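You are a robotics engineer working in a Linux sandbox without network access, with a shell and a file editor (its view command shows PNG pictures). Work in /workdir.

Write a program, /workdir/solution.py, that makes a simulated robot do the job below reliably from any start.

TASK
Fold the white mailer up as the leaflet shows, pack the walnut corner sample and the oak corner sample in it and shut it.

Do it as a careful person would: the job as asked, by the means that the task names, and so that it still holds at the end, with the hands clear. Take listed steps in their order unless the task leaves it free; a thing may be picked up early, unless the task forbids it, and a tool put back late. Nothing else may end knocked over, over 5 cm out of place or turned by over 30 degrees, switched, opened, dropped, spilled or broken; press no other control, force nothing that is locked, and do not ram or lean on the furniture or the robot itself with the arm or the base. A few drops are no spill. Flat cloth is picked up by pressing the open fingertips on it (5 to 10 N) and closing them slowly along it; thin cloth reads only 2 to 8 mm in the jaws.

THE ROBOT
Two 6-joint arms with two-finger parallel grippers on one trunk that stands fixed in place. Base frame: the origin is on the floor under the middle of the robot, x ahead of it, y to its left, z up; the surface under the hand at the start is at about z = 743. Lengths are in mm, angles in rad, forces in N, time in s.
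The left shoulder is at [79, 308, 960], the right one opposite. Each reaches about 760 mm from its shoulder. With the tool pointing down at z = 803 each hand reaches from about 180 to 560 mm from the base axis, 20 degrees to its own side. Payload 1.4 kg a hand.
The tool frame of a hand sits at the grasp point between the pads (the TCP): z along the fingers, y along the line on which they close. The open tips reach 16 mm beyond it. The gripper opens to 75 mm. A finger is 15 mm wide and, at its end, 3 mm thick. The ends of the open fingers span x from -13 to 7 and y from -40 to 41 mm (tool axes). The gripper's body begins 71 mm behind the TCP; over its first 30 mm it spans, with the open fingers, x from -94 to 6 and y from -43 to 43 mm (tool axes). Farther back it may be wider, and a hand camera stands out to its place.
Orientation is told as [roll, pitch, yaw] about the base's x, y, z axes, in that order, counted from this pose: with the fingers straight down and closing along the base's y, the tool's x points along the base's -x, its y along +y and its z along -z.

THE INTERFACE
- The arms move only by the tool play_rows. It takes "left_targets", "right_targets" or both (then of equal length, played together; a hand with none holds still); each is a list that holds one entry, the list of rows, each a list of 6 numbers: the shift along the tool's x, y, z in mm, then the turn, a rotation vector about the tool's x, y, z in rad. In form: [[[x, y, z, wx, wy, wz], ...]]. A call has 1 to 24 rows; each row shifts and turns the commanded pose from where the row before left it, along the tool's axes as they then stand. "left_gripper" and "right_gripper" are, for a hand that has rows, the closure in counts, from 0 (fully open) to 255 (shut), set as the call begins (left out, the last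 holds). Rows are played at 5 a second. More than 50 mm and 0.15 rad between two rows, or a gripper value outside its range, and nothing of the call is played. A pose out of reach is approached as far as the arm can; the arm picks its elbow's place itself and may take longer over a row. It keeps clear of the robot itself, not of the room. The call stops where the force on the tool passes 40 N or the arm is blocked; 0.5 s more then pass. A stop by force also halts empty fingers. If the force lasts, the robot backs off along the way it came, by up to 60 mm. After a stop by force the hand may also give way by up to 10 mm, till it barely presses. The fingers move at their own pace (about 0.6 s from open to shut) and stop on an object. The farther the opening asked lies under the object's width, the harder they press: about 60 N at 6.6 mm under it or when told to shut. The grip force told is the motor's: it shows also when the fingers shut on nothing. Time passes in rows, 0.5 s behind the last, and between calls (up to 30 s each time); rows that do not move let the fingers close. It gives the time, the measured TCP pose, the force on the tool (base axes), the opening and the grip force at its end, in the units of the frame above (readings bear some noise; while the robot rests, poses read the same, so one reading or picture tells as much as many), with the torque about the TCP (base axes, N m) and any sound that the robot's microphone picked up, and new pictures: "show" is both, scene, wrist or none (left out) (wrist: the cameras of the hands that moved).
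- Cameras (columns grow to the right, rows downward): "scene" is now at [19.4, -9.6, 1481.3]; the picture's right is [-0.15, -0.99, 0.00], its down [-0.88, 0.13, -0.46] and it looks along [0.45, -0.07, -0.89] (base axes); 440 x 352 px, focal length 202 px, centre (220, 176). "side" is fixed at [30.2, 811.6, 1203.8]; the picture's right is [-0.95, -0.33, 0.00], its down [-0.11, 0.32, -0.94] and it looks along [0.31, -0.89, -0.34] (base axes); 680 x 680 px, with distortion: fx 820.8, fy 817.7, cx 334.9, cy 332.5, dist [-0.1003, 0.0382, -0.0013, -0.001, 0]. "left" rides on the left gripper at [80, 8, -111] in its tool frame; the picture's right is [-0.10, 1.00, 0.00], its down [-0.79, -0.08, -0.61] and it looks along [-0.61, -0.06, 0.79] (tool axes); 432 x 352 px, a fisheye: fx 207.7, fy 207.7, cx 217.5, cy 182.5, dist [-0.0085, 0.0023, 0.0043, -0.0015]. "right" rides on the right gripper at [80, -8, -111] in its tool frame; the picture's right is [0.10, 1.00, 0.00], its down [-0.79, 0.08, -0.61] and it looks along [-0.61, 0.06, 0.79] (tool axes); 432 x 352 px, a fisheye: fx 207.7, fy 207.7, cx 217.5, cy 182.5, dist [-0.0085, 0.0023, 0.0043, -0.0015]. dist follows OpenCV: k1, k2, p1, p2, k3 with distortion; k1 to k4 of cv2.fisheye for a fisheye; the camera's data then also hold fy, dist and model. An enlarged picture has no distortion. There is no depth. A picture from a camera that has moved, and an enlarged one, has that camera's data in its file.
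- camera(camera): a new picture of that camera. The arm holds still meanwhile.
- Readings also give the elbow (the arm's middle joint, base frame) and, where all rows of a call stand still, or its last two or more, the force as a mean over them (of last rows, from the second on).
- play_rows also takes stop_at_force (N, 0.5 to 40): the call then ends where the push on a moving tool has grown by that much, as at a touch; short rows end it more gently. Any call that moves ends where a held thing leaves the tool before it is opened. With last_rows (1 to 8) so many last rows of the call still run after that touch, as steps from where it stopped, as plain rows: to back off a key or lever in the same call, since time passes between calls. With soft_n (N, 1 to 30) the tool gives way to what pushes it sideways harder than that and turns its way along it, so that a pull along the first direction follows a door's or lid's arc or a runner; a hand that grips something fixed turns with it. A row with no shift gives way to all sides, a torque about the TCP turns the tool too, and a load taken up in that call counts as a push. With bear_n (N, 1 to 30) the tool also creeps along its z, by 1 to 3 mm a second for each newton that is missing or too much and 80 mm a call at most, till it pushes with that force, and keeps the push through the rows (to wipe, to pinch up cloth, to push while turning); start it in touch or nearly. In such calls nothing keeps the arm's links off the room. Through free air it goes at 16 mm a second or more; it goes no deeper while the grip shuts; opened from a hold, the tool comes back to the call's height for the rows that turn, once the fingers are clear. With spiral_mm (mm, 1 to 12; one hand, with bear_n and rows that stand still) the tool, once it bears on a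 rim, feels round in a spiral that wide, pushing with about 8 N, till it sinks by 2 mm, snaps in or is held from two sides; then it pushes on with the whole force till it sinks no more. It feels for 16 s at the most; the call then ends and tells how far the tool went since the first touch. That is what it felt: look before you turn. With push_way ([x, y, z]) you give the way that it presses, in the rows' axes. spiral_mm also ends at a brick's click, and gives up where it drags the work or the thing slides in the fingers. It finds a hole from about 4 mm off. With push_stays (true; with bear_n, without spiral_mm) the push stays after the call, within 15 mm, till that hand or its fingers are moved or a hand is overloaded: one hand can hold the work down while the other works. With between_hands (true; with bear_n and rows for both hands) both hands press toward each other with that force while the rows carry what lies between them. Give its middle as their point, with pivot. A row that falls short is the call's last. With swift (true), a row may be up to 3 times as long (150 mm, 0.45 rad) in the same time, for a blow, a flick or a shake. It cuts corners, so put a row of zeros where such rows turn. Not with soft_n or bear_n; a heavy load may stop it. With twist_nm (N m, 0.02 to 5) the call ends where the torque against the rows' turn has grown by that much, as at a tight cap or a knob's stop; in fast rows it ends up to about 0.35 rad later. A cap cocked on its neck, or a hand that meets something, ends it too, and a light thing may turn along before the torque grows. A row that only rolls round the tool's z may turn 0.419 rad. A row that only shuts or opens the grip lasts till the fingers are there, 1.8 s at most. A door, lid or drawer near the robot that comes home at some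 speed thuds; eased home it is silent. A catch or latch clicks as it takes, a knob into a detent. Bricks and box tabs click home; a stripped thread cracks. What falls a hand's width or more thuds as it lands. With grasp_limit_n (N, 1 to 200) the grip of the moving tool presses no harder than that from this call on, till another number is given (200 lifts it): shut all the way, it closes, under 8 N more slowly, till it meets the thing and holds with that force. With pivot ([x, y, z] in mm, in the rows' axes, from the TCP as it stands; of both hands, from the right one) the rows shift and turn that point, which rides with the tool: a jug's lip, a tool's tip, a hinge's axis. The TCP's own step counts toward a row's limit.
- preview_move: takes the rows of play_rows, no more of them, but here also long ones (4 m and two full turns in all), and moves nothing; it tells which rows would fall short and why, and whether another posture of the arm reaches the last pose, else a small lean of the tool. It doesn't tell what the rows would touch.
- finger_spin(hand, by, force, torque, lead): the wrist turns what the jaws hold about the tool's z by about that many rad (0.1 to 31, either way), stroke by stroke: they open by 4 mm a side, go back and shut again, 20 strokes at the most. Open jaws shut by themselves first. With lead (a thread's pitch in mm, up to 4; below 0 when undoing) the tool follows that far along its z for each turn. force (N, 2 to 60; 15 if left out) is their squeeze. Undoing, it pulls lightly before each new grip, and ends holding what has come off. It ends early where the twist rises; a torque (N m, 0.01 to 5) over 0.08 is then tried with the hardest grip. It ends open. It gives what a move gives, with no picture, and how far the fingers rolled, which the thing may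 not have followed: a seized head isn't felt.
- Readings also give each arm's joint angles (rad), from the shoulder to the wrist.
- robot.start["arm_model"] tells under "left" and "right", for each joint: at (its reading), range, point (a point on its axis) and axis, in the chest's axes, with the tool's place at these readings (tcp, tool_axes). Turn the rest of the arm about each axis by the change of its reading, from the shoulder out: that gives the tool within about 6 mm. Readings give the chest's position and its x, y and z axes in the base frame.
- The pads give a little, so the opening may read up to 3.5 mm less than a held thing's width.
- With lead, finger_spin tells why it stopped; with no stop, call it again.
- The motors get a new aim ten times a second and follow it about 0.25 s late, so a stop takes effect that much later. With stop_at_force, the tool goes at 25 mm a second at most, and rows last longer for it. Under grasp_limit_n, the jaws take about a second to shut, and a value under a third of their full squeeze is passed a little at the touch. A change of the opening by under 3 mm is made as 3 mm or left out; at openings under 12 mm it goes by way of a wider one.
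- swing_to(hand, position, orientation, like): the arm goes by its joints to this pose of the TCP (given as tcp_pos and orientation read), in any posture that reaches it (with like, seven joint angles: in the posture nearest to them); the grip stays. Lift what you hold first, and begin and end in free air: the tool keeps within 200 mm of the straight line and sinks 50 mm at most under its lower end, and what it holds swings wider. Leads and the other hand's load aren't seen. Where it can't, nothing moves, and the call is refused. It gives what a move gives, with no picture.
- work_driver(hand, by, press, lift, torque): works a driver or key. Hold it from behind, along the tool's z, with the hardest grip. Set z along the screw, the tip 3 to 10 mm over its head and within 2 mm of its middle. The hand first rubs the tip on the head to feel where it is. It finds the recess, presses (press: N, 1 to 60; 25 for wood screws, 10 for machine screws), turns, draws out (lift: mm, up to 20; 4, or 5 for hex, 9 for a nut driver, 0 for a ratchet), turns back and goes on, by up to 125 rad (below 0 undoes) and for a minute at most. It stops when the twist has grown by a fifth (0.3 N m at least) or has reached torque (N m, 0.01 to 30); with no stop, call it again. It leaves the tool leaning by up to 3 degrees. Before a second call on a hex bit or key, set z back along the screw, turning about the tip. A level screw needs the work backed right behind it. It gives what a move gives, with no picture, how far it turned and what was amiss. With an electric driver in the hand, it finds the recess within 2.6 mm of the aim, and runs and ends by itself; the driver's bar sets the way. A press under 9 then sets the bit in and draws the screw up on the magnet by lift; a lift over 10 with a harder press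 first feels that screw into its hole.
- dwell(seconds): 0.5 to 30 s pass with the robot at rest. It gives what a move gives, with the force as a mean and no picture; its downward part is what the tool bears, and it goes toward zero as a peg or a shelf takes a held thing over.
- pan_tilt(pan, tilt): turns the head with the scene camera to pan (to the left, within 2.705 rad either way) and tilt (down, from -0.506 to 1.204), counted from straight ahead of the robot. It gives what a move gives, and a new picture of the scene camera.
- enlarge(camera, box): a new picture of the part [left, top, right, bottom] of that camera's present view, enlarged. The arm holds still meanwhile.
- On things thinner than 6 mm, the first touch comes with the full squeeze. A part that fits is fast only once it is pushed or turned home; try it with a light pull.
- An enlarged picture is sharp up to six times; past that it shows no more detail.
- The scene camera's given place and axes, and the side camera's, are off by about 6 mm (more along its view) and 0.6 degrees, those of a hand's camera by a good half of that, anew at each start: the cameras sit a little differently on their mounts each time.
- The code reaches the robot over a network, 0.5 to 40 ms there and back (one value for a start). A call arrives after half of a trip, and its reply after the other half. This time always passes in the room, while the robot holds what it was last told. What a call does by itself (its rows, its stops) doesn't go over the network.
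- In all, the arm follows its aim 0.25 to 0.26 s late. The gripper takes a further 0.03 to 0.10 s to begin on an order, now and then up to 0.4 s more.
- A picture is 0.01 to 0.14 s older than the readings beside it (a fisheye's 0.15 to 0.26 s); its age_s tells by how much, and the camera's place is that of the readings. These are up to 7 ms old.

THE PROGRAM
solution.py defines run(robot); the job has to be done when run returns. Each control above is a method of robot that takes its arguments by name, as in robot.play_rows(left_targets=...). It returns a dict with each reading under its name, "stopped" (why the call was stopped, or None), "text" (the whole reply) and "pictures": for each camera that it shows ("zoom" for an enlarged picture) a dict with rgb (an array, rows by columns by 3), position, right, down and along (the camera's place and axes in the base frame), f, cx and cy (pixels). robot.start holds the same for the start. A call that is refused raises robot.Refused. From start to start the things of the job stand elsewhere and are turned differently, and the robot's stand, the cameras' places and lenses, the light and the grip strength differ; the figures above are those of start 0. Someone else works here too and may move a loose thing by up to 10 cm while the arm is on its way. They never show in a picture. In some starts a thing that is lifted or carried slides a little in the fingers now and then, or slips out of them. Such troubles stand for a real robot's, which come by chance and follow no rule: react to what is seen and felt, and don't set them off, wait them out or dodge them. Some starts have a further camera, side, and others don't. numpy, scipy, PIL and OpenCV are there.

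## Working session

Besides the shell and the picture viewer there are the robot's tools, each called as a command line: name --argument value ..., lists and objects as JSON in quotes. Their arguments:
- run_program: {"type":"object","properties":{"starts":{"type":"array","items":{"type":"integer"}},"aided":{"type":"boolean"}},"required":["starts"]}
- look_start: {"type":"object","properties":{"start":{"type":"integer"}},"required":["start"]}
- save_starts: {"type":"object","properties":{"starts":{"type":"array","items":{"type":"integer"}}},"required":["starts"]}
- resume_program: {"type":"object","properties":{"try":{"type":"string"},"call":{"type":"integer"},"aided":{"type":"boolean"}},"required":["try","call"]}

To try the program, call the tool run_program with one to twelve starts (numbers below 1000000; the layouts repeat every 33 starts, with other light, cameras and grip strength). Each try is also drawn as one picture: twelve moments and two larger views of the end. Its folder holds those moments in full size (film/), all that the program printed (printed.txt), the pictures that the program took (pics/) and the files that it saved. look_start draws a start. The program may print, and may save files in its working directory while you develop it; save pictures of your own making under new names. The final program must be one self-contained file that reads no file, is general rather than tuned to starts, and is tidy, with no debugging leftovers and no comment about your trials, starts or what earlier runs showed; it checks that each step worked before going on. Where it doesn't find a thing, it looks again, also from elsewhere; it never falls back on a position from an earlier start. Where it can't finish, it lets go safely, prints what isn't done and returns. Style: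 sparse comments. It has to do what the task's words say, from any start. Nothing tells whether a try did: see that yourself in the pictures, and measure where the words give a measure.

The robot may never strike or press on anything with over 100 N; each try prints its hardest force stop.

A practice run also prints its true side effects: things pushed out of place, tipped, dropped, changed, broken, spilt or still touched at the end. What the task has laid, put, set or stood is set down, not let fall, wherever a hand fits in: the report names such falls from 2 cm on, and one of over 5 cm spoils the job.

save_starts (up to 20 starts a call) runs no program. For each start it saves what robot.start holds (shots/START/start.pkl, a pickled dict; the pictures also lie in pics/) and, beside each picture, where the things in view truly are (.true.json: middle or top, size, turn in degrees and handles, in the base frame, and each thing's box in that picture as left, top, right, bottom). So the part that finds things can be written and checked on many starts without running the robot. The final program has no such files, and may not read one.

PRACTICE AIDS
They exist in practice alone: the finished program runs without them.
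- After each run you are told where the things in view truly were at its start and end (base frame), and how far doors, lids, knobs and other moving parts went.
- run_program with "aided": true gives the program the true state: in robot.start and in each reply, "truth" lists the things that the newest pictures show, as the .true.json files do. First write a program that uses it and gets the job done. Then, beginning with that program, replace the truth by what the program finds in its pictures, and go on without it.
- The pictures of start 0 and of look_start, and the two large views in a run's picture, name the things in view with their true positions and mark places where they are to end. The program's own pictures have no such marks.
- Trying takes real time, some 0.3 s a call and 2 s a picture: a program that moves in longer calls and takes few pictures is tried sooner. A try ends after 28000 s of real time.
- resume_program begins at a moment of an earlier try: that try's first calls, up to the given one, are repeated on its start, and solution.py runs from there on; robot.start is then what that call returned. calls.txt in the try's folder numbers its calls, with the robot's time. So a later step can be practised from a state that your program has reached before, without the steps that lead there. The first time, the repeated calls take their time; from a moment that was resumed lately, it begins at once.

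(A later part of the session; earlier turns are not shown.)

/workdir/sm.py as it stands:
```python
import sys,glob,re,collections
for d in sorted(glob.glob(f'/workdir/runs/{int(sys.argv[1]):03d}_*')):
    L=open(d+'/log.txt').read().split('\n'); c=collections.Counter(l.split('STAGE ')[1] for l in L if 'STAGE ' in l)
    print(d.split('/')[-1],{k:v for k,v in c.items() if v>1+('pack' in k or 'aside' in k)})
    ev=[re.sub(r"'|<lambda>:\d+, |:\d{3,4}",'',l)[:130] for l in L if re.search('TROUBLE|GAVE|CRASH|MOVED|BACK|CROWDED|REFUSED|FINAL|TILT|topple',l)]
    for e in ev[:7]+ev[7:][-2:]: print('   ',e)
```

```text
truly, at the start (base frame, mm): white mailer middle [314.0, 41.0, 758.0], turned -88.0 degrees; walnut corner sample middle [522.0, 272.0, 766.0], turned 175.0 degrees; white mailer inside top [318.0, 41.0, 759.0], turned -88.0 degrees; oak corner sample middle [395.0, -265.0, 766.0], turned 57.0 degrees; white mailer right wall top middle [320.0, -134.0, 758.0], turned to -0.0 degrees (shut 90.0, open 0.0); white mailer right outer wall middle [319.0, -99.0, 758.0], turned to 0.0 degrees (shut 90.0, open 0.0); white mailer right inner wall middle [322.0, -168.0, 758.0], turned to -0.0 degrees (shut 90.0, open 0.0); white mailer left outer wall middle [309.0, 181.0, 758.0], turned to 0.0 degrees (shut 90.0, open 0.0); white mailer left wall top middle [308.0, 216.0, 758.0], turned to -0.0 degrees (shut 90.0, open 0.0); white mailer right front ear middle [222.0, -97.0, 758.0], turned to -0.0 degrees (shut 90.0, open 0.0); white mailer left front ear middle [212.0, 172.0, 758.0], turned to -0.0 degrees (shut 90.0, open 0.0); white mailer left back ear middle [406.0, 179.0, 758.0], turned to 0.0 degrees (shut 90.0, open 0.0); white mailer right back ear middle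 [416.0, -90.0, 758.0], turned to 0.0 degrees (shut 90.0, open 0.0); white mailer left inner wall middle [306.0, 250.0, 758.0], turned to -0.0 degrees (shut 90.0, open 0.0); white mailer front wall middle [216.0, 38.0, 758.0], turned to 0.0 degrees (shut 90.0, open 0.0); white mailer back wall middle [412.0, 45.0, 758.0], turned to 0.0 degrees (shut 90.0, open 0.0)
truly, at the end (base frame, mm): white mailer middle [387.0, 18.0, 758.0], turned -91.0 degrees; walnut corner sample middle [394.0, 44.0, 769.0], turned 178.0 degrees; white mailer inside top [391.0, 18.0, 759.0], turned -91.0 degrees; oak corner sample middle [386.0, -4.0, 769.0], turned -1.0 degrees; shirt mount middle [291.0, 729.0, 755.0], turned -87.0 degrees; mailer leaflet middle [613.0, -353.0, 889.0], turned -88.0 degrees; white mailer right wall top middle [385.0, -87.0, 821.0], turned to 92.2 degrees (shut 90.0, open 0.0); white mailer right front ear middle [348.0, -87.0, 789.0], turned to 89.6 degrees (shut 90.0, open 0.0); white mailer right outer wall middle [385.0, -91.0, 790.0], turned to 89.6 degrees (shut 90.0, open 0.0); white mailer right inner wall middle [385.0, -83.0, 790.0], turned to 87.1 degrees (shut 90.0, open 0.0); white mailer right lid wing middle [386.0, -79.0, 795.0], turned to 90.6 degrees (shut 90.0, open 0.0); white mailer left wall top middle [388.0, 123.0, 821.0], turned to 92.6 degrees (shut 90.0, open 0.0); white mailer right back ear middle [422.0, -88.0, 788.0], turned to 89.6 degrees (shut 90.0, open 0.0); white mailer left front ear middle [351.0, 124.0, 789.0], turned to 89.6 degrees (shut 90.0, open 0.0); white mailer left outer wall middle [388.0, 126.0, 790.0], turned to 89.6 degrees (shut 90.0, open 0.0); white mailer left inner wall middle [388.0, 119.0, 790.0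], turned to 86.7 degrees (shut 90.0, open 0.0)
truly, parts that move: white mailer right wall top turns from 90 (shut) to 0 (open) degrees: -0 at the start, -0.4 to 98.3 on the way, 92.2 at the end; white mailer right outer wall turns from 90 (shut) to 0 (open) degrees: 0 at the start, -0.1 to 90.5 on the way, 89.6 at the end; white mailer right inner wall turns from 90 (shut) to 0 (open) degrees: -0 at the start, -0 to 113.1 on the way, 87.1 at the end; white mailer left outer wall turns from 90 (shut) to 0 (open) degrees: 0 at the start, -0.1 to 90.5 on the way, 89.6 at the end; white mailer left wall top turns from 90 (shut) to 0 (open) degrees: -0 at the start, -0.1 to 99.1 on the way, 92.6 at the end; white mailer right front ear turns from 90 (shut) to 0 (open) degrees: -0 at the start, -6.8 to 160.4 on the way, 89.6 at the end; white mailer left front ear turns from 90 (shut) to 0 (open) degrees: -0 at the start, -6.8 to 113.3 on the way, 89.6 at the end; white mailer left back ear turns from 90 (shut) to 0 (open) degrees: 0 at the start, -8.7 to 133.3 on the way, 89.6 at the end

start 358: the program ran to its end; ended at 1278 s after 750 calls; force stops 0; side effects: none; picture: runs/160_start358/film.png
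truly, at the start (base frame, mm): white mailer middle [327.0, -42.0, 743.0], turned -83.0 degrees; walnut corner sample middle [525.0, 245.0, 751.0], turned -42.0 degrees; white mailer inside top [331.0, -42.0, 744.0], turned -83.0 degrees; oak corner sample middle [388.0, -351.0, 751.0], turned -149.0 degrees; white mailer right wall top middle [349.0, -216.0, 743.0], turned to -0.0 degrees (shut 90.0, open 0.0); white mailer right outer wall middle [345.0, -181.0, 743.0], turned to 0.0 degrees (shut 90.0, open 0.0); white mailer right inner wall middle [354.0, -250.0, 743.0], turned to -0.0 degrees (shut 90.0, open 0.0); white mailer right front ear middle [248.0, -188.0, 743.0], turned to -0.0 degrees (shut 90.0, open 0.0); white mailer right back ear middle [440.0, -164.0, 743.0], turned to 0.0 degrees (shut 90.0, open 0.0); packing work board middle [454.0, -127.0, 737.0], turned -83.0 degrees; white mailer front wall middle [230.0, -55.0, 743.0], turned to 0.0 degrees (shut 90.0, open 0.0); white mailer back wall middle [425.0, -30.0, 743.0], turned to 0.0 degrees (shut 90.0, open 0.0); shirt mount middle [255.0, 669.0, 740.0], turned -84.0 degrees; white mailer right lid wing middle [537.0, -137.0, 743.0], turned to 0.0 degrees (shut 90.0, open 0.0); white mailer left inner wall middle [301.0, 165.0, 743.0], turned to -0.0 degrees (shut 90.0, open 0.0); white mailer lid middle [520.0, -18.0, 743.0], turned to -0.0 degrees (shut 90.0, open 0.0)
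truly, at the end (base frame, mm): white mailer middle [401.0, -5.0, 743.0], turned -90.0 degrees; walnut corner sample middle [401.0, -26.0, 754.0], turned 3.0 degrees; white mailer inside top [405.0, -5.0, 744.0], turned -90.0 degrees; oak corner sample middle [410.0, 16.0, 754.0], turned -179.0 degrees; shirt mount middle [255.0, 669.0, 740.0], turned -84.0 degrees; white mailer left wall top middle [400.0, 100.0, 806.0], turned to 91.9 degrees (shut 90.0, open 0.0); white mailer left front ear middle [363.0, 100.0, 773.0], turned to 89.6 degrees (shut 90.0, open 0.0); white mailer left outer wall middle [400.0, 103.0, 774.0], turned to 89.6 degrees (shut 90.0, open 0.0); white mailer left inner wall middle [400.0, 96.0, 775.0], turned to 87.5 degrees (shut 90.0, open 0.0); white mailer left lid wing middle [400.0, 92.0, 780.0], turned to 89.1 degrees (shut 90.0, open 0.0); white mailer left back ear middle [436.0, 100.0, 773.0], turned to 89.6 degrees (shut 90.0, open 0.0); white mailer right wall top middle [401.0, -110.0, 806.0], turned to 92.2 degrees (shut 90.0, open 0.0); white mailer right front ear middle [364.0, -111.0, 773.0], turned to 89.6 degrees (shut 90.0, open 0.0)
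truly, parts that move: white mailer right wall top turns from 90 (shut) to 0 (open) degrees: -0 at the start, -0 to 98.9 on the way, 92.2 at the end; white mailer right outer wall turns from 90 (shut) to 0 (open) degrees: 0 at the start, -0.1 to 90.4 on the way, 89.6 at the end; white mailer right inner wall turns from 90 (shut) to 0 (open) degrees: -0 at the start, -0 to 112.5 on the way, 87.1 at the end; white mailer right front ear turns from 90 (shut) to 0 (open) degrees: -0 at the start, -5.6 to 157.6 on the way, 89.6 at the end; white mailer right back ear turns from 90 (shut) to 0 (open) degrees: 0 at the start, -7.9 to 162.9 on the way, 89.6 at the end; white mailer front wall turns from 90 (shut) to 0 (open) degrees: 0 at the start, 0 to 137.5 on the way, 89.2 at the end; white mailer back wall turns from 90 (shut) to 0 (open) degrees: 0 at the start, 0 to 91.2 on the way, 90.6 at the end; white mailer right lid wing turns from 90 (shut) to 0 (open) degrees: 0 at the start, 0 to 172 on the way, 91.3 at the end

start 361: the program ran to its end; ended at 1258 s after 729 calls; force stops 0; side effects: none; picture: runs/160_start361/film.png
truly, at the start (base frame, mm): white mailer middle [419.0, 62.0, 741.0], turned -79.0 degrees; walnut corner sample middle [711.0, 356.0, 749.0], turned 17.0 degrees; white mailer inside top [423.0, 63.0, 742.0], turned -79.0 degrees; oak corner sample middle [447.0, -348.0, 749.0], turned -137.0 degrees; white mailer right front ear middle [349.0, -88.0, 741.0], turned to -0.0 degrees (shut 90.0, open 0.0); white mailer right outer wall middle [445.0, -75.0, 741.0], turned to 0.0 degrees (shut 90.0, open 0.0); white mailer front wall middle [323.0, 44.0, 741.0], turned to 0.0 degrees (shut 90.0, open 0.0);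 white mailer right wall top middle [452.0, -110.0, 741.0], turned to -0.0 degrees (shut 90.0, open 0.0); white mailer right inner wall middle [458.0, -143.0, 741.0], turned to -0.0 degrees (shut 90.0, open 0.0); packing work board middle [500.0, -46.0, 735.0], turned -93.0 degrees; white mailer right back ear middle [539.0, -52.0, 741.0], turned to 0.0 degrees (shut 90.0, open 0.0); white mailer back wall middle [516.0, 81.0, 741.0], turned to -0.0 degrees (shut 90.0, open 0.0); white mailer left front ear middle [299.0, 177.0, 741.0], turned to -0.0 degrees (shut 90.0, open 0.0); white mailer left inner wall middle [380.0, 268.0, 741.0], turned to -0.0 degrees (shut 90.0, open 0.0); white mailer left outer wall middle [393.0, 200.0, 741.0], turned to 0.0 degrees (shut 90.0, open 0.0); white mailer left wall top middle [387.0, 234.0, 741.0], turned to -0.0 degrees (shut 90.0, open 0.0)
truly, at the end (base frame, mm): white mailer middle [401.0, 21.0, 741.0], turned -88.0 degrees; walnut corner sample middle [403.0, 1.0, 752.0], turned 3.0 degrees; white mailer inside top [405.0, 21.0, 742.0], turned -88.0 degrees; oak corner sample middle [408.0, 40.0, 752.0], turned -179.0 degrees; shirt mount middle [362.0, 738.0, 738.0], turned -90.0 degrees; white mailer right wall top middle [406.0, -84.0, 804.0], turned to 92.8 degrees (shut 90.0, open 0.0); white mailer right front ear middle [369.0, -86.0, 772.0], turned to 89.6 degrees (shut 90.0, open 0.0); white mailer right outer wall middle [406.0, -88.0, 773.0], turned to 89.6 degrees (shut 90.0, open 0.0); white mailer right lid wing middle [404.0, -76.0, 781.0], turned to 90.6 degrees (shut 90.0, open 0.0); white mailer right inner wall middle [405.0, -81.0, 773.0], turned to 86.6 degrees (shut 90.0, open 0.0); white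 mailer right back ear middle [442.0, -83.0, 771.0], turned to 89.6 degrees (shut 90.0, open 0.0); mailer leaflet middle [652.0, -360.0, 872.0], turned -93.0 degrees; white mailer left lid wing middle [395.0, 139.0, 815.0], turned to -26.4 degrees (shut 90.0, open 0.0); white mailer left wall top middle [397.0, 126.0, 804.0], turned to 94.2 degrees (shut 90.0, open 0.0); white mailer left front ear middle [360.0, 124.0, 772.0], turned to 89.6 degrees (shut 90.0, open 0.0); white mailer left outer wall middle [396.0, 129.0, 773.0], turned to 89.5 degrees (shut 90.0, open 0.0)
truly, parts that move: white mailer right front ear turns from 90 (shut) to 0 (open) degrees: -0 at the start, -7.2 to 162.1 on the way, 89.6 at the end; white mailer right outer wall turns from 90 (shut) to 0 (open) degrees: 0 at the start, -0.1 to 90.5 on the way, 89.6 at the end; white mailer front wall turns from 90 (shut) to 0 (open) degrees: 0 at the start, 0 to 138.3 on the way, 89.3 at the end; white mailer right wall top turns from 90 (shut) to 0 (open) degrees: -0 at the start, -0 to 99.6 on the way, 92.8 at the end; white mailer right inner wall turns from 90 (shut) to 0 (open) degrees: -0 at the start, -0 to 113.3 on the way, 86.6 at the end; white mailer right back ear turns from 90 (shut) to 0 (open) degrees: 0 at the start, -8.5 to 162.1 on the way, 89.6 at the end; white mailer back wall turns from 90 (shut) to 0 (open) degrees: -0 at the start, -0 to 91.2 on the way, 90.9 at the end; white mailer left front ear turns from 90 (shut) to 0 (open) degrees: -0 at the start, -7.2 to 115.9 on the way, 89.6 at the end
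```

```bash
cd /workdir && python3 sm.py 160 2>&1 | tail -60; tail -80 runs/160_start361/log.txt; ls runs/160_start361 | head -50
```

```text
160_start331 {}
    [668] FINAL back wall=90.6@32 right lid wing=89.3@37 left lid wing=90.2@37 lid=91.5@61 tuck flap=88.1@30 wal@11 oak@11
160_start333 {'put the samples aside': 3}
    [727] FINAL back wall=90.6@32 right lid wing=90.5@37 lid=91.5@61 left lid wing=91.4@37 tuck flap=88.0@30 wal@12 oak@12
160_start337 {}
    [689] FINAL back wall=90.6@32 right lid wing=90.1@37 left lid wing=89.1@37 lid=91.5@61 tuck flap=88.1@30 wal@12 oak@12
160_start341 {'slide the mailer within reach': 2, 'pack the samples': 3}
    [558] CROWDED right 183.83 [turn_wing, fold_wing, reach]
    [751] FINAL right lid wing=91.6@37 back wall=90.6@31 lid=91.4@60 left lid wing=89.1@37 tuck flap=88.1@30 wal@11 oak@11
160_start349 {'put the samples aside': 4, 'slide the mailer within reach': 2}
    [499] BACK [  6.3 -12.5] -4.34
    [784] FINAL left lid wing=90.6@37 back wall=90.6@32 lid=91.5@61 tuck flap=88.1@30 right lid wing=90.3@37 wal@11 oak@11
160_start350 {'pack the samples': 4}
    [667] FINAL back wall=90.6@31 left lid wing=90.6@37 lid=91.5@60 tuck flap=88.1@30 right lid wing=89.9@37 wal@11 oak@11
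160_start352 {'slide the mailer within reach': 2}
    [740] FINAL back wall=90.6@32 left lid wing=89.1@37 lid=91.5@61 tuck flap=88.1@30 right lid wing=91.1@37 wal@11 oak@11
160_start354 {}
    [465] BACK [  1.  -14.4] -2.89
    [728] FINAL back wall=90.6@32 right lid wing=91.2@37 lid=91.5@61 left lid wing=90.1@37 tuck flap=88.1@31 wal@12 oak@12
160_start355 {'slide the mailer within reach': 2, 'pack the samples': 3}
    [744] FINAL left lid wing=91.0@37 back wall=90.6@31 lid=91.5@60 tuck flap=88.0@30 right lid wing=89.1@37 wal@11 oak@11
160_start356 {'slide the mailer within reach': 2, 'loosen the left wing': 3}
    [762] FINAL back wall=90.6@32 right lid wing=90.6@37 lid=91.5@61 left lid wing=89.1@37 tuck flap=88.1@30 wal@11 oak@11
160_start358 {'slide the mailer within reach': 2, 'turn the left ears in': 2}
    [750] FINAL back wall=90.6@31 right lid wing=91.3@37 lid=91.5@60 left lid wing=89.1@37 tuck flap=88.1@30 wal@11 oak@11
160_start361 {'slide the mailer within reach': 2, 'pack the samples': 3}
    [450] BACK [  4.3 -11.2] -2.69
    [729] FINAL back wall=90.9@32 left lid wing=-26.4@74 lid=89.0@63 tuck flap=90.6@35 right lid wing=90.6@40 wal@11 oak@11
[261] look (-0,-0,-0) q94
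[277] look (-0,0,0) q95
[277] STAGE raise the back wall
[286] look (0,-0,-0) q95
[303] look (3,-2,-2) q93 !Lwing=19
[312] look (-1,0,0) q89 back=81 Lbe=60 Lwing=14 !Lbe=-1
[312] STAGE flatten the left wing
[320] look (0,-0,0) q87 !Lbe=-1
[330] look (0,0,-0) q90 back=78 Lbe=-1
[330] STAGE turn the left ears in
[333] look (-0,-0,-0) q90 Lwing=84
[349] look (0,0,-0) q89 front=76 back=69 Lbe=72 Lwing=-2
[349] STAGE turn the right ears in
[360] look (0,-0,0) q91
[376] look (0,-0,0) q90
[376] STAGE lock the left side
[390] look (0,-0,-0) q91
[396] look (-0,0,-0) q91 Lfe=74 Lbe=72
[408] look (0,0,0) q90 back=78 Louter=36 Rfe=88 !Rbe=98
[414] look (1,-2,-0) q83 front=92 Lfe=80 Lbe=81 Louter=87 Linner=18 Rfe=92 !Rfe=116 !Rbe=123 !Lfe=90 !Lbe=90
[423] STOPPED stopped in row 4 (left hand): the held thing left the tool; the comman [0.7, -0.2, 0.4] [-0.7, -0.2, 1.3]
[424] STOPPED stopped in row 7 (left hand): the held thing left the tool; the comman [-0.1, -0.8, 0.7] [-0.8, 0.8, 0.8]
[425] STOPPED stopped in row 7 (left hand): the held thing left the tool; the comman [-0.2, -0.2, 0.1] [-1.2, 0.7, 1.5]
[437] TEXT heard: click, click
[450] look (1,-7,-1) q87 Rfe=72
[450] STAGE square the right ears
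[450] BACK [  4.3 -11.2] -2.69
[476] look (3,-4,-0) q88
[501] look (-0,-0,0) q85 Lwing=89 !Lwing=-2
[501] STAGE lock the right side
[517] look (0,-0,0) q84 Lwing=1
[520] look (-0,0,-0) q71 Rbe=87 Rinner=12
[528] STOPPED stopped in row 6 (right hand): the held thing left the tool; the comma [-0.4, 0.2, 6.2] [0.2, -0.3, 1.3]
[530] STOPPED stopped in row 4 (right hand): the held thing left the tool; the comma [-0.6, 1.7, 7.4] [1.5, 1.6, -0.6]
[545] TEXT heard: click, click
[555] look (8,8,1) q71 Lwing=90 !Lwing=-2
[555] STAGE fold the right wing
[573] STOPPED stopped in row 3 (right hand): the held thing left the tool; the comma [-0.3, -0.1, 3.9] [-0.2, 0.2, 1.1]
[573] TEXT the left forearm leant on something, up to 7 N
[575] TEXT the left forearm leant on something, up to 10 N
[576] TEXT the left forearm leant on something, up to 4 N
[586] look (0,-1,-1) q75 lid=-3 !Lwing=-2
[589] look (0,0,-0) q80 Lwing=-2
[591] sample [ 424.  -425.   752.9] 180.0 0.63 0.99 9463
[592] sample [713.9 371.4 752.9] 17.0 0.68 0.97 5950
[592] STAGE pack the samples
[592] pack 0 180 right 25
[597] sample [ 422.  -424.   752.9] -178.5 0.65 0.94 3944
[600] picked 27.1 [ 11.9 -25.6   2. ] 3.67
[618] look (0,0,-0) q77
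[620] sample [713.9 371.4 752.9] 17.0 0.68 0.97 5949
[621] sample [410.   50.5 755.9] -177.0 0.62 1.0 9069
[621] STAGE pack the samples
[621] pack 0 0 left -96.73
[621] shift left [713.9 371.4] [630. 355.] 41.53
[628] sample [717.4 371.3 752.9] 16.75 0.63 0.96 5614
[631] picked 27.1 [  7.8 -26.6   4.9] 3.68
[645] look (0,-0,0) q76
[647] sample [630.  354.5 752.9] 0.0 0.71 0.97 6945
[648] sample [410.   50.5 755.9] -177.0 0.62 0.99 9067
[648] STAGE pack the samples
[648] pack 0 0 left 25
[655] sample [632.  354.5 752.9] 0.75 0.76 0.97 5299
[658] picked 27.2 [  8.1 -27.9   2.9] 2.58
[674] look (-0,-0,0) q72 Lwing=89 !Lwing=-2
[676] sample [404.9  11.8 755.9] 5.5 0.71 0.99 8653
[677] sample [410.   50.5 755.9] -177.0 0.6 0.99 9065
[677] STAGE shut the lid
[685] look (0,0,-0) q72
[697] look (3,-1,-2) q76 !Lwing=-1
[707] lid 4.5 -5.72 0.4 depth 24.81 0
[708] lid 18.38 -2.26 1.8 depth 25.24 0.0
[709] lid 32.25 1.24 3.0 depth 24.74 0.0
[710] lid 46.13 5.06 3.9 depth 24.32 0.0
[711] lid 60.0 -3.4 4.0 depth 31.21 0.0
[712] lid 70 -4.98 3.0 depth 29.48 0.0
[725] look (1,1,-0) q85 Lwing=-17 !Lwing=-26
[728] look (-1,3,1) q42 lid=57 tuck=68 !Lwing=-26 !lid=89 !tuck=91
[729] DONE
[729] FINAL back wall=90.9@32 left lid wing=-26.4@74 lid=89.0@63 tuck flap=90.6@35 right lid wing=90.6@40 wal@11 oak@11
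calls.txt
ck_113.pkl
ck_186.pkl
ck_202.pkl
ck_219.pkl
ck_235.pkl
ck_242.pkl
ck_259.pkl
ck_261.pkl
ck_277.pkl
ck_286.pkl
ck_303.pkl
ck_312.pkl
ck_320.pkl
ck_330.pkl
ck_333.pkl
ck_349.pkl
ck_360.pkl
ck_376.pkl
ck_390.pkl
ck_396.pkl
ck_408.pkl
ck_414.pkl
ck_450.pkl
ck_476.pkl
ck_501.pkl
ck_517.pkl
ck_520.pkl
ck_55.pkl
ck_555.pkl
ck_586.pkl
ck_589.pkl
ck_592.pkl
ck_618.pkl
ck_621.pkl
ck_645.pkl
ck_648.pkl
ck_674.pkl
ck_677.pkl
ck_685.pkl
ck_697.pkl
ck_725.pkl
ck_728.pkl
ck_83.pkl
film
film.png
fit_0186.pkl
fit_0202.pkl
fit_0219.pkl
fit_0235.pkl
```

```bash
cd /workdir && wc -l src/*.py && cat src/i_job.py
```

```text
   121 src/a_kin.py
    41 src/b_cam.py
    99 src/c_box.py
   179 src/d_see.py
   130 src/d_shape.py
   398 src/e_arm.py
   305 src/f_cell.py
   501 src/g_fold.py
   325 src/h_carry.py
   304 src/i_job.py
  2403 total
class Job(Carrier):
    """The folds in the leaflet's order, each looked at and repeated till it has worked."""

    def attempt(self, act):
        try:
            act()
        except Trouble as trouble:
            LOG('TROUBLE', trouble, [f'{f.name}:{f.lineno}' for f in traceback.extract_tb(trouble.__traceback__)[1:]])
            self.withdraw()

    def until(self, what, done, act, tries=6, look=None, least=0):
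        look = look or self.look
        for count in range(tries):
            if count >= least and done():
                return
            STAGE(self, what)
            for _ in range(3):
                if self.strayed():
                    self.attempt(self.bring_back)
                    look()
            self.attempt(act)
            look()
        if not done():
            raise Trouble(f'could not {what}')

    def strayed(self):
        if self.home is None or self.angles['lid'] > 35 or 25 < self.angles['front'] < 60:
            return False
        D = inverse(self.home) @ self.box
        off = vec(D[0, 3] / 28, D[1, 3] / 40, heading_of(D) / 7)
        return np.linalg.norm(off) > 1 or self.worse_than(self.home) > 3.5

    def worse_than(self, pose):
        return np.sqrt(self.awkwardness(self.box)) - np.sqrt(self.awkwardness(pose))

    def bring_back(self):
        LOG('BACK', (inverse(self.home) @ self.box)[:2, 3], heading_of(inverse(self.home) @ self.box))
        self.withdraw()
        if self.angles['front'] > 45:
            self.drag(self.home)
        else:
            self.slide(self.route(self.home))

    def tune_arms(self):
        for hand in SIDE:
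            if not (self.calibrate(hand) or self.find_blank() or self.calibrate(hand)):
                raise Trouble(f'the {hand} hand\'s camera does not show the mailer')

    def set_up(self):
        pose, share = match_blank(self.overview(), self.head, self.table)
        self.middle_y = pose[1, 3] if share > 0.5 else 0.
        self.rest()
        self.find_blank()
        self.survey()
        self.tune_arms()
        self.look_at_samples()
        self.arrange()

    def look_at_samples(self):
        def standing():
            return [i for i, pose in enumerate(self.samples) if pose[2, 2] < 0.5]

        self.find_samples()
        self.until('lay a sample flat', lambda: not standing(), lambda: self.topple(standing()[0]),
                   3, self.find_samples)

    def arrange(self):
        goal = self.work_place()
        LOG('goal', goal[:2, 3], heading_of(goal), self.awkwardness(goal), self.awkwardness(self.box))

        def well_placed():
            return self.worse_than(goal) < 0.8

        in_place = well_placed()
        route = [self.box] if in_place else self.route(goal)
        kept_clear = self.plan.filled([apply(route[-1], zone) for zone in LOW_ZONES])
        kept_clear |= self.plan.distance(np.max([self.blank_cover(pose) for pose in route], 0)) < 15
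        self.until('put the samples aside', lambda: not self.in_the_way(kept_clear), lambda: self.park(kept_clear),
                   8, self.look_at_samples)
        if not in_place:
            self.until('slide the mailer within reach', well_placed, lambda: self.slide(self.route(goal)),
                       8, self.find_blank)
            self.tune_arms()
        self.home = self.box

    def look_inside(self):
        self.look()
        self.look_at_samples()

    def fill(self):
        self.rest()
        self.look_inside()
        with suppress(Trouble):
            self.until('pack the samples', lambda: all(map(self.in_slot, self.samples)), self.pack, 9, self.look_inside)
        if sum(map(self.in_tray, self.samples)) < 2:
            raise Trouble('could not pack the samples')

    def bend(self, hand):
        return self.angles[hand + ' top'] + self.angles[hand + ' inner']

    def ears(self, hand):
        return min(self.angles[hand + ' front ear'], self.angles[hand + ' back ear'])

    def loosen_side(self, hand):
        self.pry_side(hand)
        self.angles.update({hand + ' top': 3, hand + ' inner': 18})
        self.rest(hand)

    def hold_behind_front(self):
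        self.press('right', (30, -50), tool_axes(100, 45, -100), 110, 26)
        self.look()

    def loosen_front(self):
        self.hold_behind_front()
        self.pry_front()
        self.angles['front'] = 10
        self.move({'left': shifted(self.arms['left'].goal, self.way((0, 40, 20)))}, 100)

    def raise_front(self):
        self.hold_behind_front()
        self.fold_front()
        self.angles['front'] = 80
        self.lift_off('right')

    def loosen_wing(self):
        self.pry_wing()
        self.angles['left wing'] = 12
        self.rest('left')

    def raise_back(self):
        self.stand_by('left')
        if self.angles['back'] > 28:
            self.reach_under_lid()
        else:
            self.hold_base('right')
            self.look()
            self.slip_under_lid()
            self.angles['back'] = 26
            self.loosen_back()
            self.angles['back'] = 42
        self.press('right', (-20, -163), tool_axes(0, 35, -90), 90, 24)
        self.look()
        if self.angles['back'] < 25:
            raise Trouble('the lid was not lifted')
        self.fold_back()
        self.angles['back'] = 78
        self.lift_off('right')

    def flatten_wing(self, hand):
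        self.hold_base(OTHER[hand], 14)
        self.look()
        self.straighten_wing(hand)
        self.angles[hand + ' wing'] = -2

    def turn_ears(self, hand):
        self.stand_by(hand)
        self.hold_base(OTHER[hand])
        self.look()
        for wall in ('back', 'front'):
            if self.angles[f'{hand} {wall} ear'] < 60:
                self.fold_ear(hand, wall)
                self.angles[f'{hand} {wall} ear'] = 75

    def lift_side(self, hand):
        self.arms[hand].point = TIP
        self.reach(hand, self.side_pose(hand, 255, 5, 62), 90, 0, 2)
        self.look()
        self.raise_side(hand, 0)
        self.angles.update({hand + ' outer': 90, hand + ' front ear': 90, hand + ' back ear': 90})

    def is_locked(self, hand):
        """If the seating was cut short, a side that has clicked and does not spring back is locked all the same."""
        rolled = min(self.angles[f'{hand} {part}'] for part in ('outer', 'top', 'inner')) > 75
        if hand not in self.locked and rolled and 'click' in self.heard:
            self.note_locked(hand)
        return hand in self.locked

    def lock_left(self):
        self.stand_by('left')
        self.hold_base('right')
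        self.lift_side('left')
        self.move({'left': [self.behind_side('left', t) for t in (70, 50, 35)]}, 60, {'left': NO_PUSH})
        self.angles['left outer'] = 40
        self.lift_off('right', (0, 0, 110))
        self.look()
        self.straddle_ears('right')
        self.clamp_ears('right', 62, 50, 42)
        self.angles.update(front=84, back=82)
        self.look()
        self.raise_side('left', 35)
        self.clamp_ears('right', 36, 32, 30)
        self.angles.update({'front': 88, 'back': 86, 'left outer': 90})
        self.move({}, pushes={'right': -15 * EZ})
        self.look()
        if min(self.angles['front'], self.angles['back']) < 77:
            raise Trouble('the ears were not drawn together')
        self.straddle_side('left')
        self.roll_side('left')
        self.seat_side('left')
        self.move({}, pushes={'right': -5 * EZ})
        self.lift_off('right', (0, 0, 40))

    def square_right_ears(self):
        self.hold_wall('left', -10, 35, 20)
        self.spread_ears('right')
        self.lift_off('right')
        self.lift_off('left', (0, 0, 20))
        self.angles.update({'right front ear': 88, 'right back ear': 88})

    def lock_right(self):
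        self.press('left', (0, 52), tool_axes(-90, 24, 120), 95, 24)
        self.lift_side('right')
        self.look()
        self.straddle_side('right')
        self.roll_side('right')
        self.stand_by('left')
        self.seat_side('right')

    def turn_wing(self, hand):
        other = OTHER[hand]
        self.stand_by(hand)
        self.back_lid(other)
        self.fold_wing(hand)
        self.free_flap(hand, hand + ' wing')
        self.angles[hand + ' wing'] = 90
        self.lean_on_base(other, 19, 4)
        self.lift_off(other, (0, 0, 85))
        self.stand_by(other)

    def fold_up(self):
        angles = self.angles
        self.look()
        for hand in ('right', 'left'):
            self.until(f'loosen the {hand} side', lambda: self.bend(hand) > 9, lambda: self.loosen_side(hand))
        self.until('loosen the left wing', lambda: angles['left wing'] > 7 or angles['back'] > 10, self.loosen_wing)
        self.until('loosen the front wall', lambda: angles['front'] > 8, self.loosen_front)
        self.until('raise the front wall', lambda: angles['front'] > 68, self.raise_front)
        self.until('raise the back wall', lambda: angles['back'] > 66, self.raise_back)
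        self.until('flatten the left wing', lambda: angles['left wing'] < 6, lambda: self.flatten_wing('left'), least=1)
        for hand in SIDE:
            self.until(f'turn the {hand} ears in', lambda: self.ears(hand) > 60, lambda: self.turn_ears(hand))
        self.until('lock the left side', lambda: self.is_locked('left'), self.lock_left, 5)
        with suppress(Trouble):
            self.until('square the right ears', lambda: self.ears('right') > 79, self.square_right_ears, 2, least=1)
        self.until('lock the right side', lambda: self.is_locked('right'), self.lock_right, 5)
        self.fold_wings(83)

    def fold_wings(self, least):
        for hand in ('right', 'left'):
            self.until(f'fold the {hand} wing', lambda: self.angles[hand + ' wing'] > least,
                       lambda: self.turn_wing(hand))

    def open_lid(self, hand, other):
        self.lead_tuck(hand, -38, 50)
        self.lead_tuck(hand, 0, 40)
        self.open(hand, 40)
        self.move({hand: backed(self.arms[hand].goal, 60)}, 80)
        self.lift_off(other, (0, 20 * SIDE[other], 20))

    def tuck_in(self, hand, other):
        self.fold_tuck(hand)
        self.lift_off(other, (0, 20 * SIDE[other], 20))
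        slope = self.angles['lid'] + self.angles['tuck']
        self.look()
        self.angles['tuck'] = slope - self.angles['lid']
        SEE(self, hand, 'alone')
        self.straddle_lid(other)
        self.free_tuck(hand)
        self.shut_lid(other)

    def close_lid(self):
        """A lid that stands ajar is first bent back upright."""
        hand, other = ('left', 'right') if self.box[1, 3] < 15 + 6 * heading_of(self.box) else ('right', 'left')
        ajar = self.angles['lid'] > 15
        self.hold_wall(other, -50 if ajar else -35, 40, 14)
        self.look()
        self.pinch_tuck(hand)
        (self.open_lid if ajar else self.tuck_in)(hand, other)
        self.rest()

    def look_at_lid(self):
        self.look()
        self.look_from_side()

    def shut(self):
        self.fold_wings(80)
        self.until('shut the lid', lambda: self.angles['lid'] > 78, self.close_lid, 7, self.look_at_lid)
        self.rest()


def run(robot):
    job = Job(robot)
    steps = {'finding the mailer and the samples and bringing them within reach': job.set_up,
             'folding the mailer up': job.fold_up, 'packing the samples': job.fill, 'shutting the mailer': job.shut}
    for count, step in enumerate(steps.values()):
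        try:
            step()
        except (Trouble, robot.Refused, ValueError, IndexError, cv2.error) as trouble:
            job.withdraw()
            print(f'Stopped: {trouble}. Not done:', '; '.join(list(steps)[count:]))
            return
    print('The mailer is folded up and shut, with both samples in it.')
```

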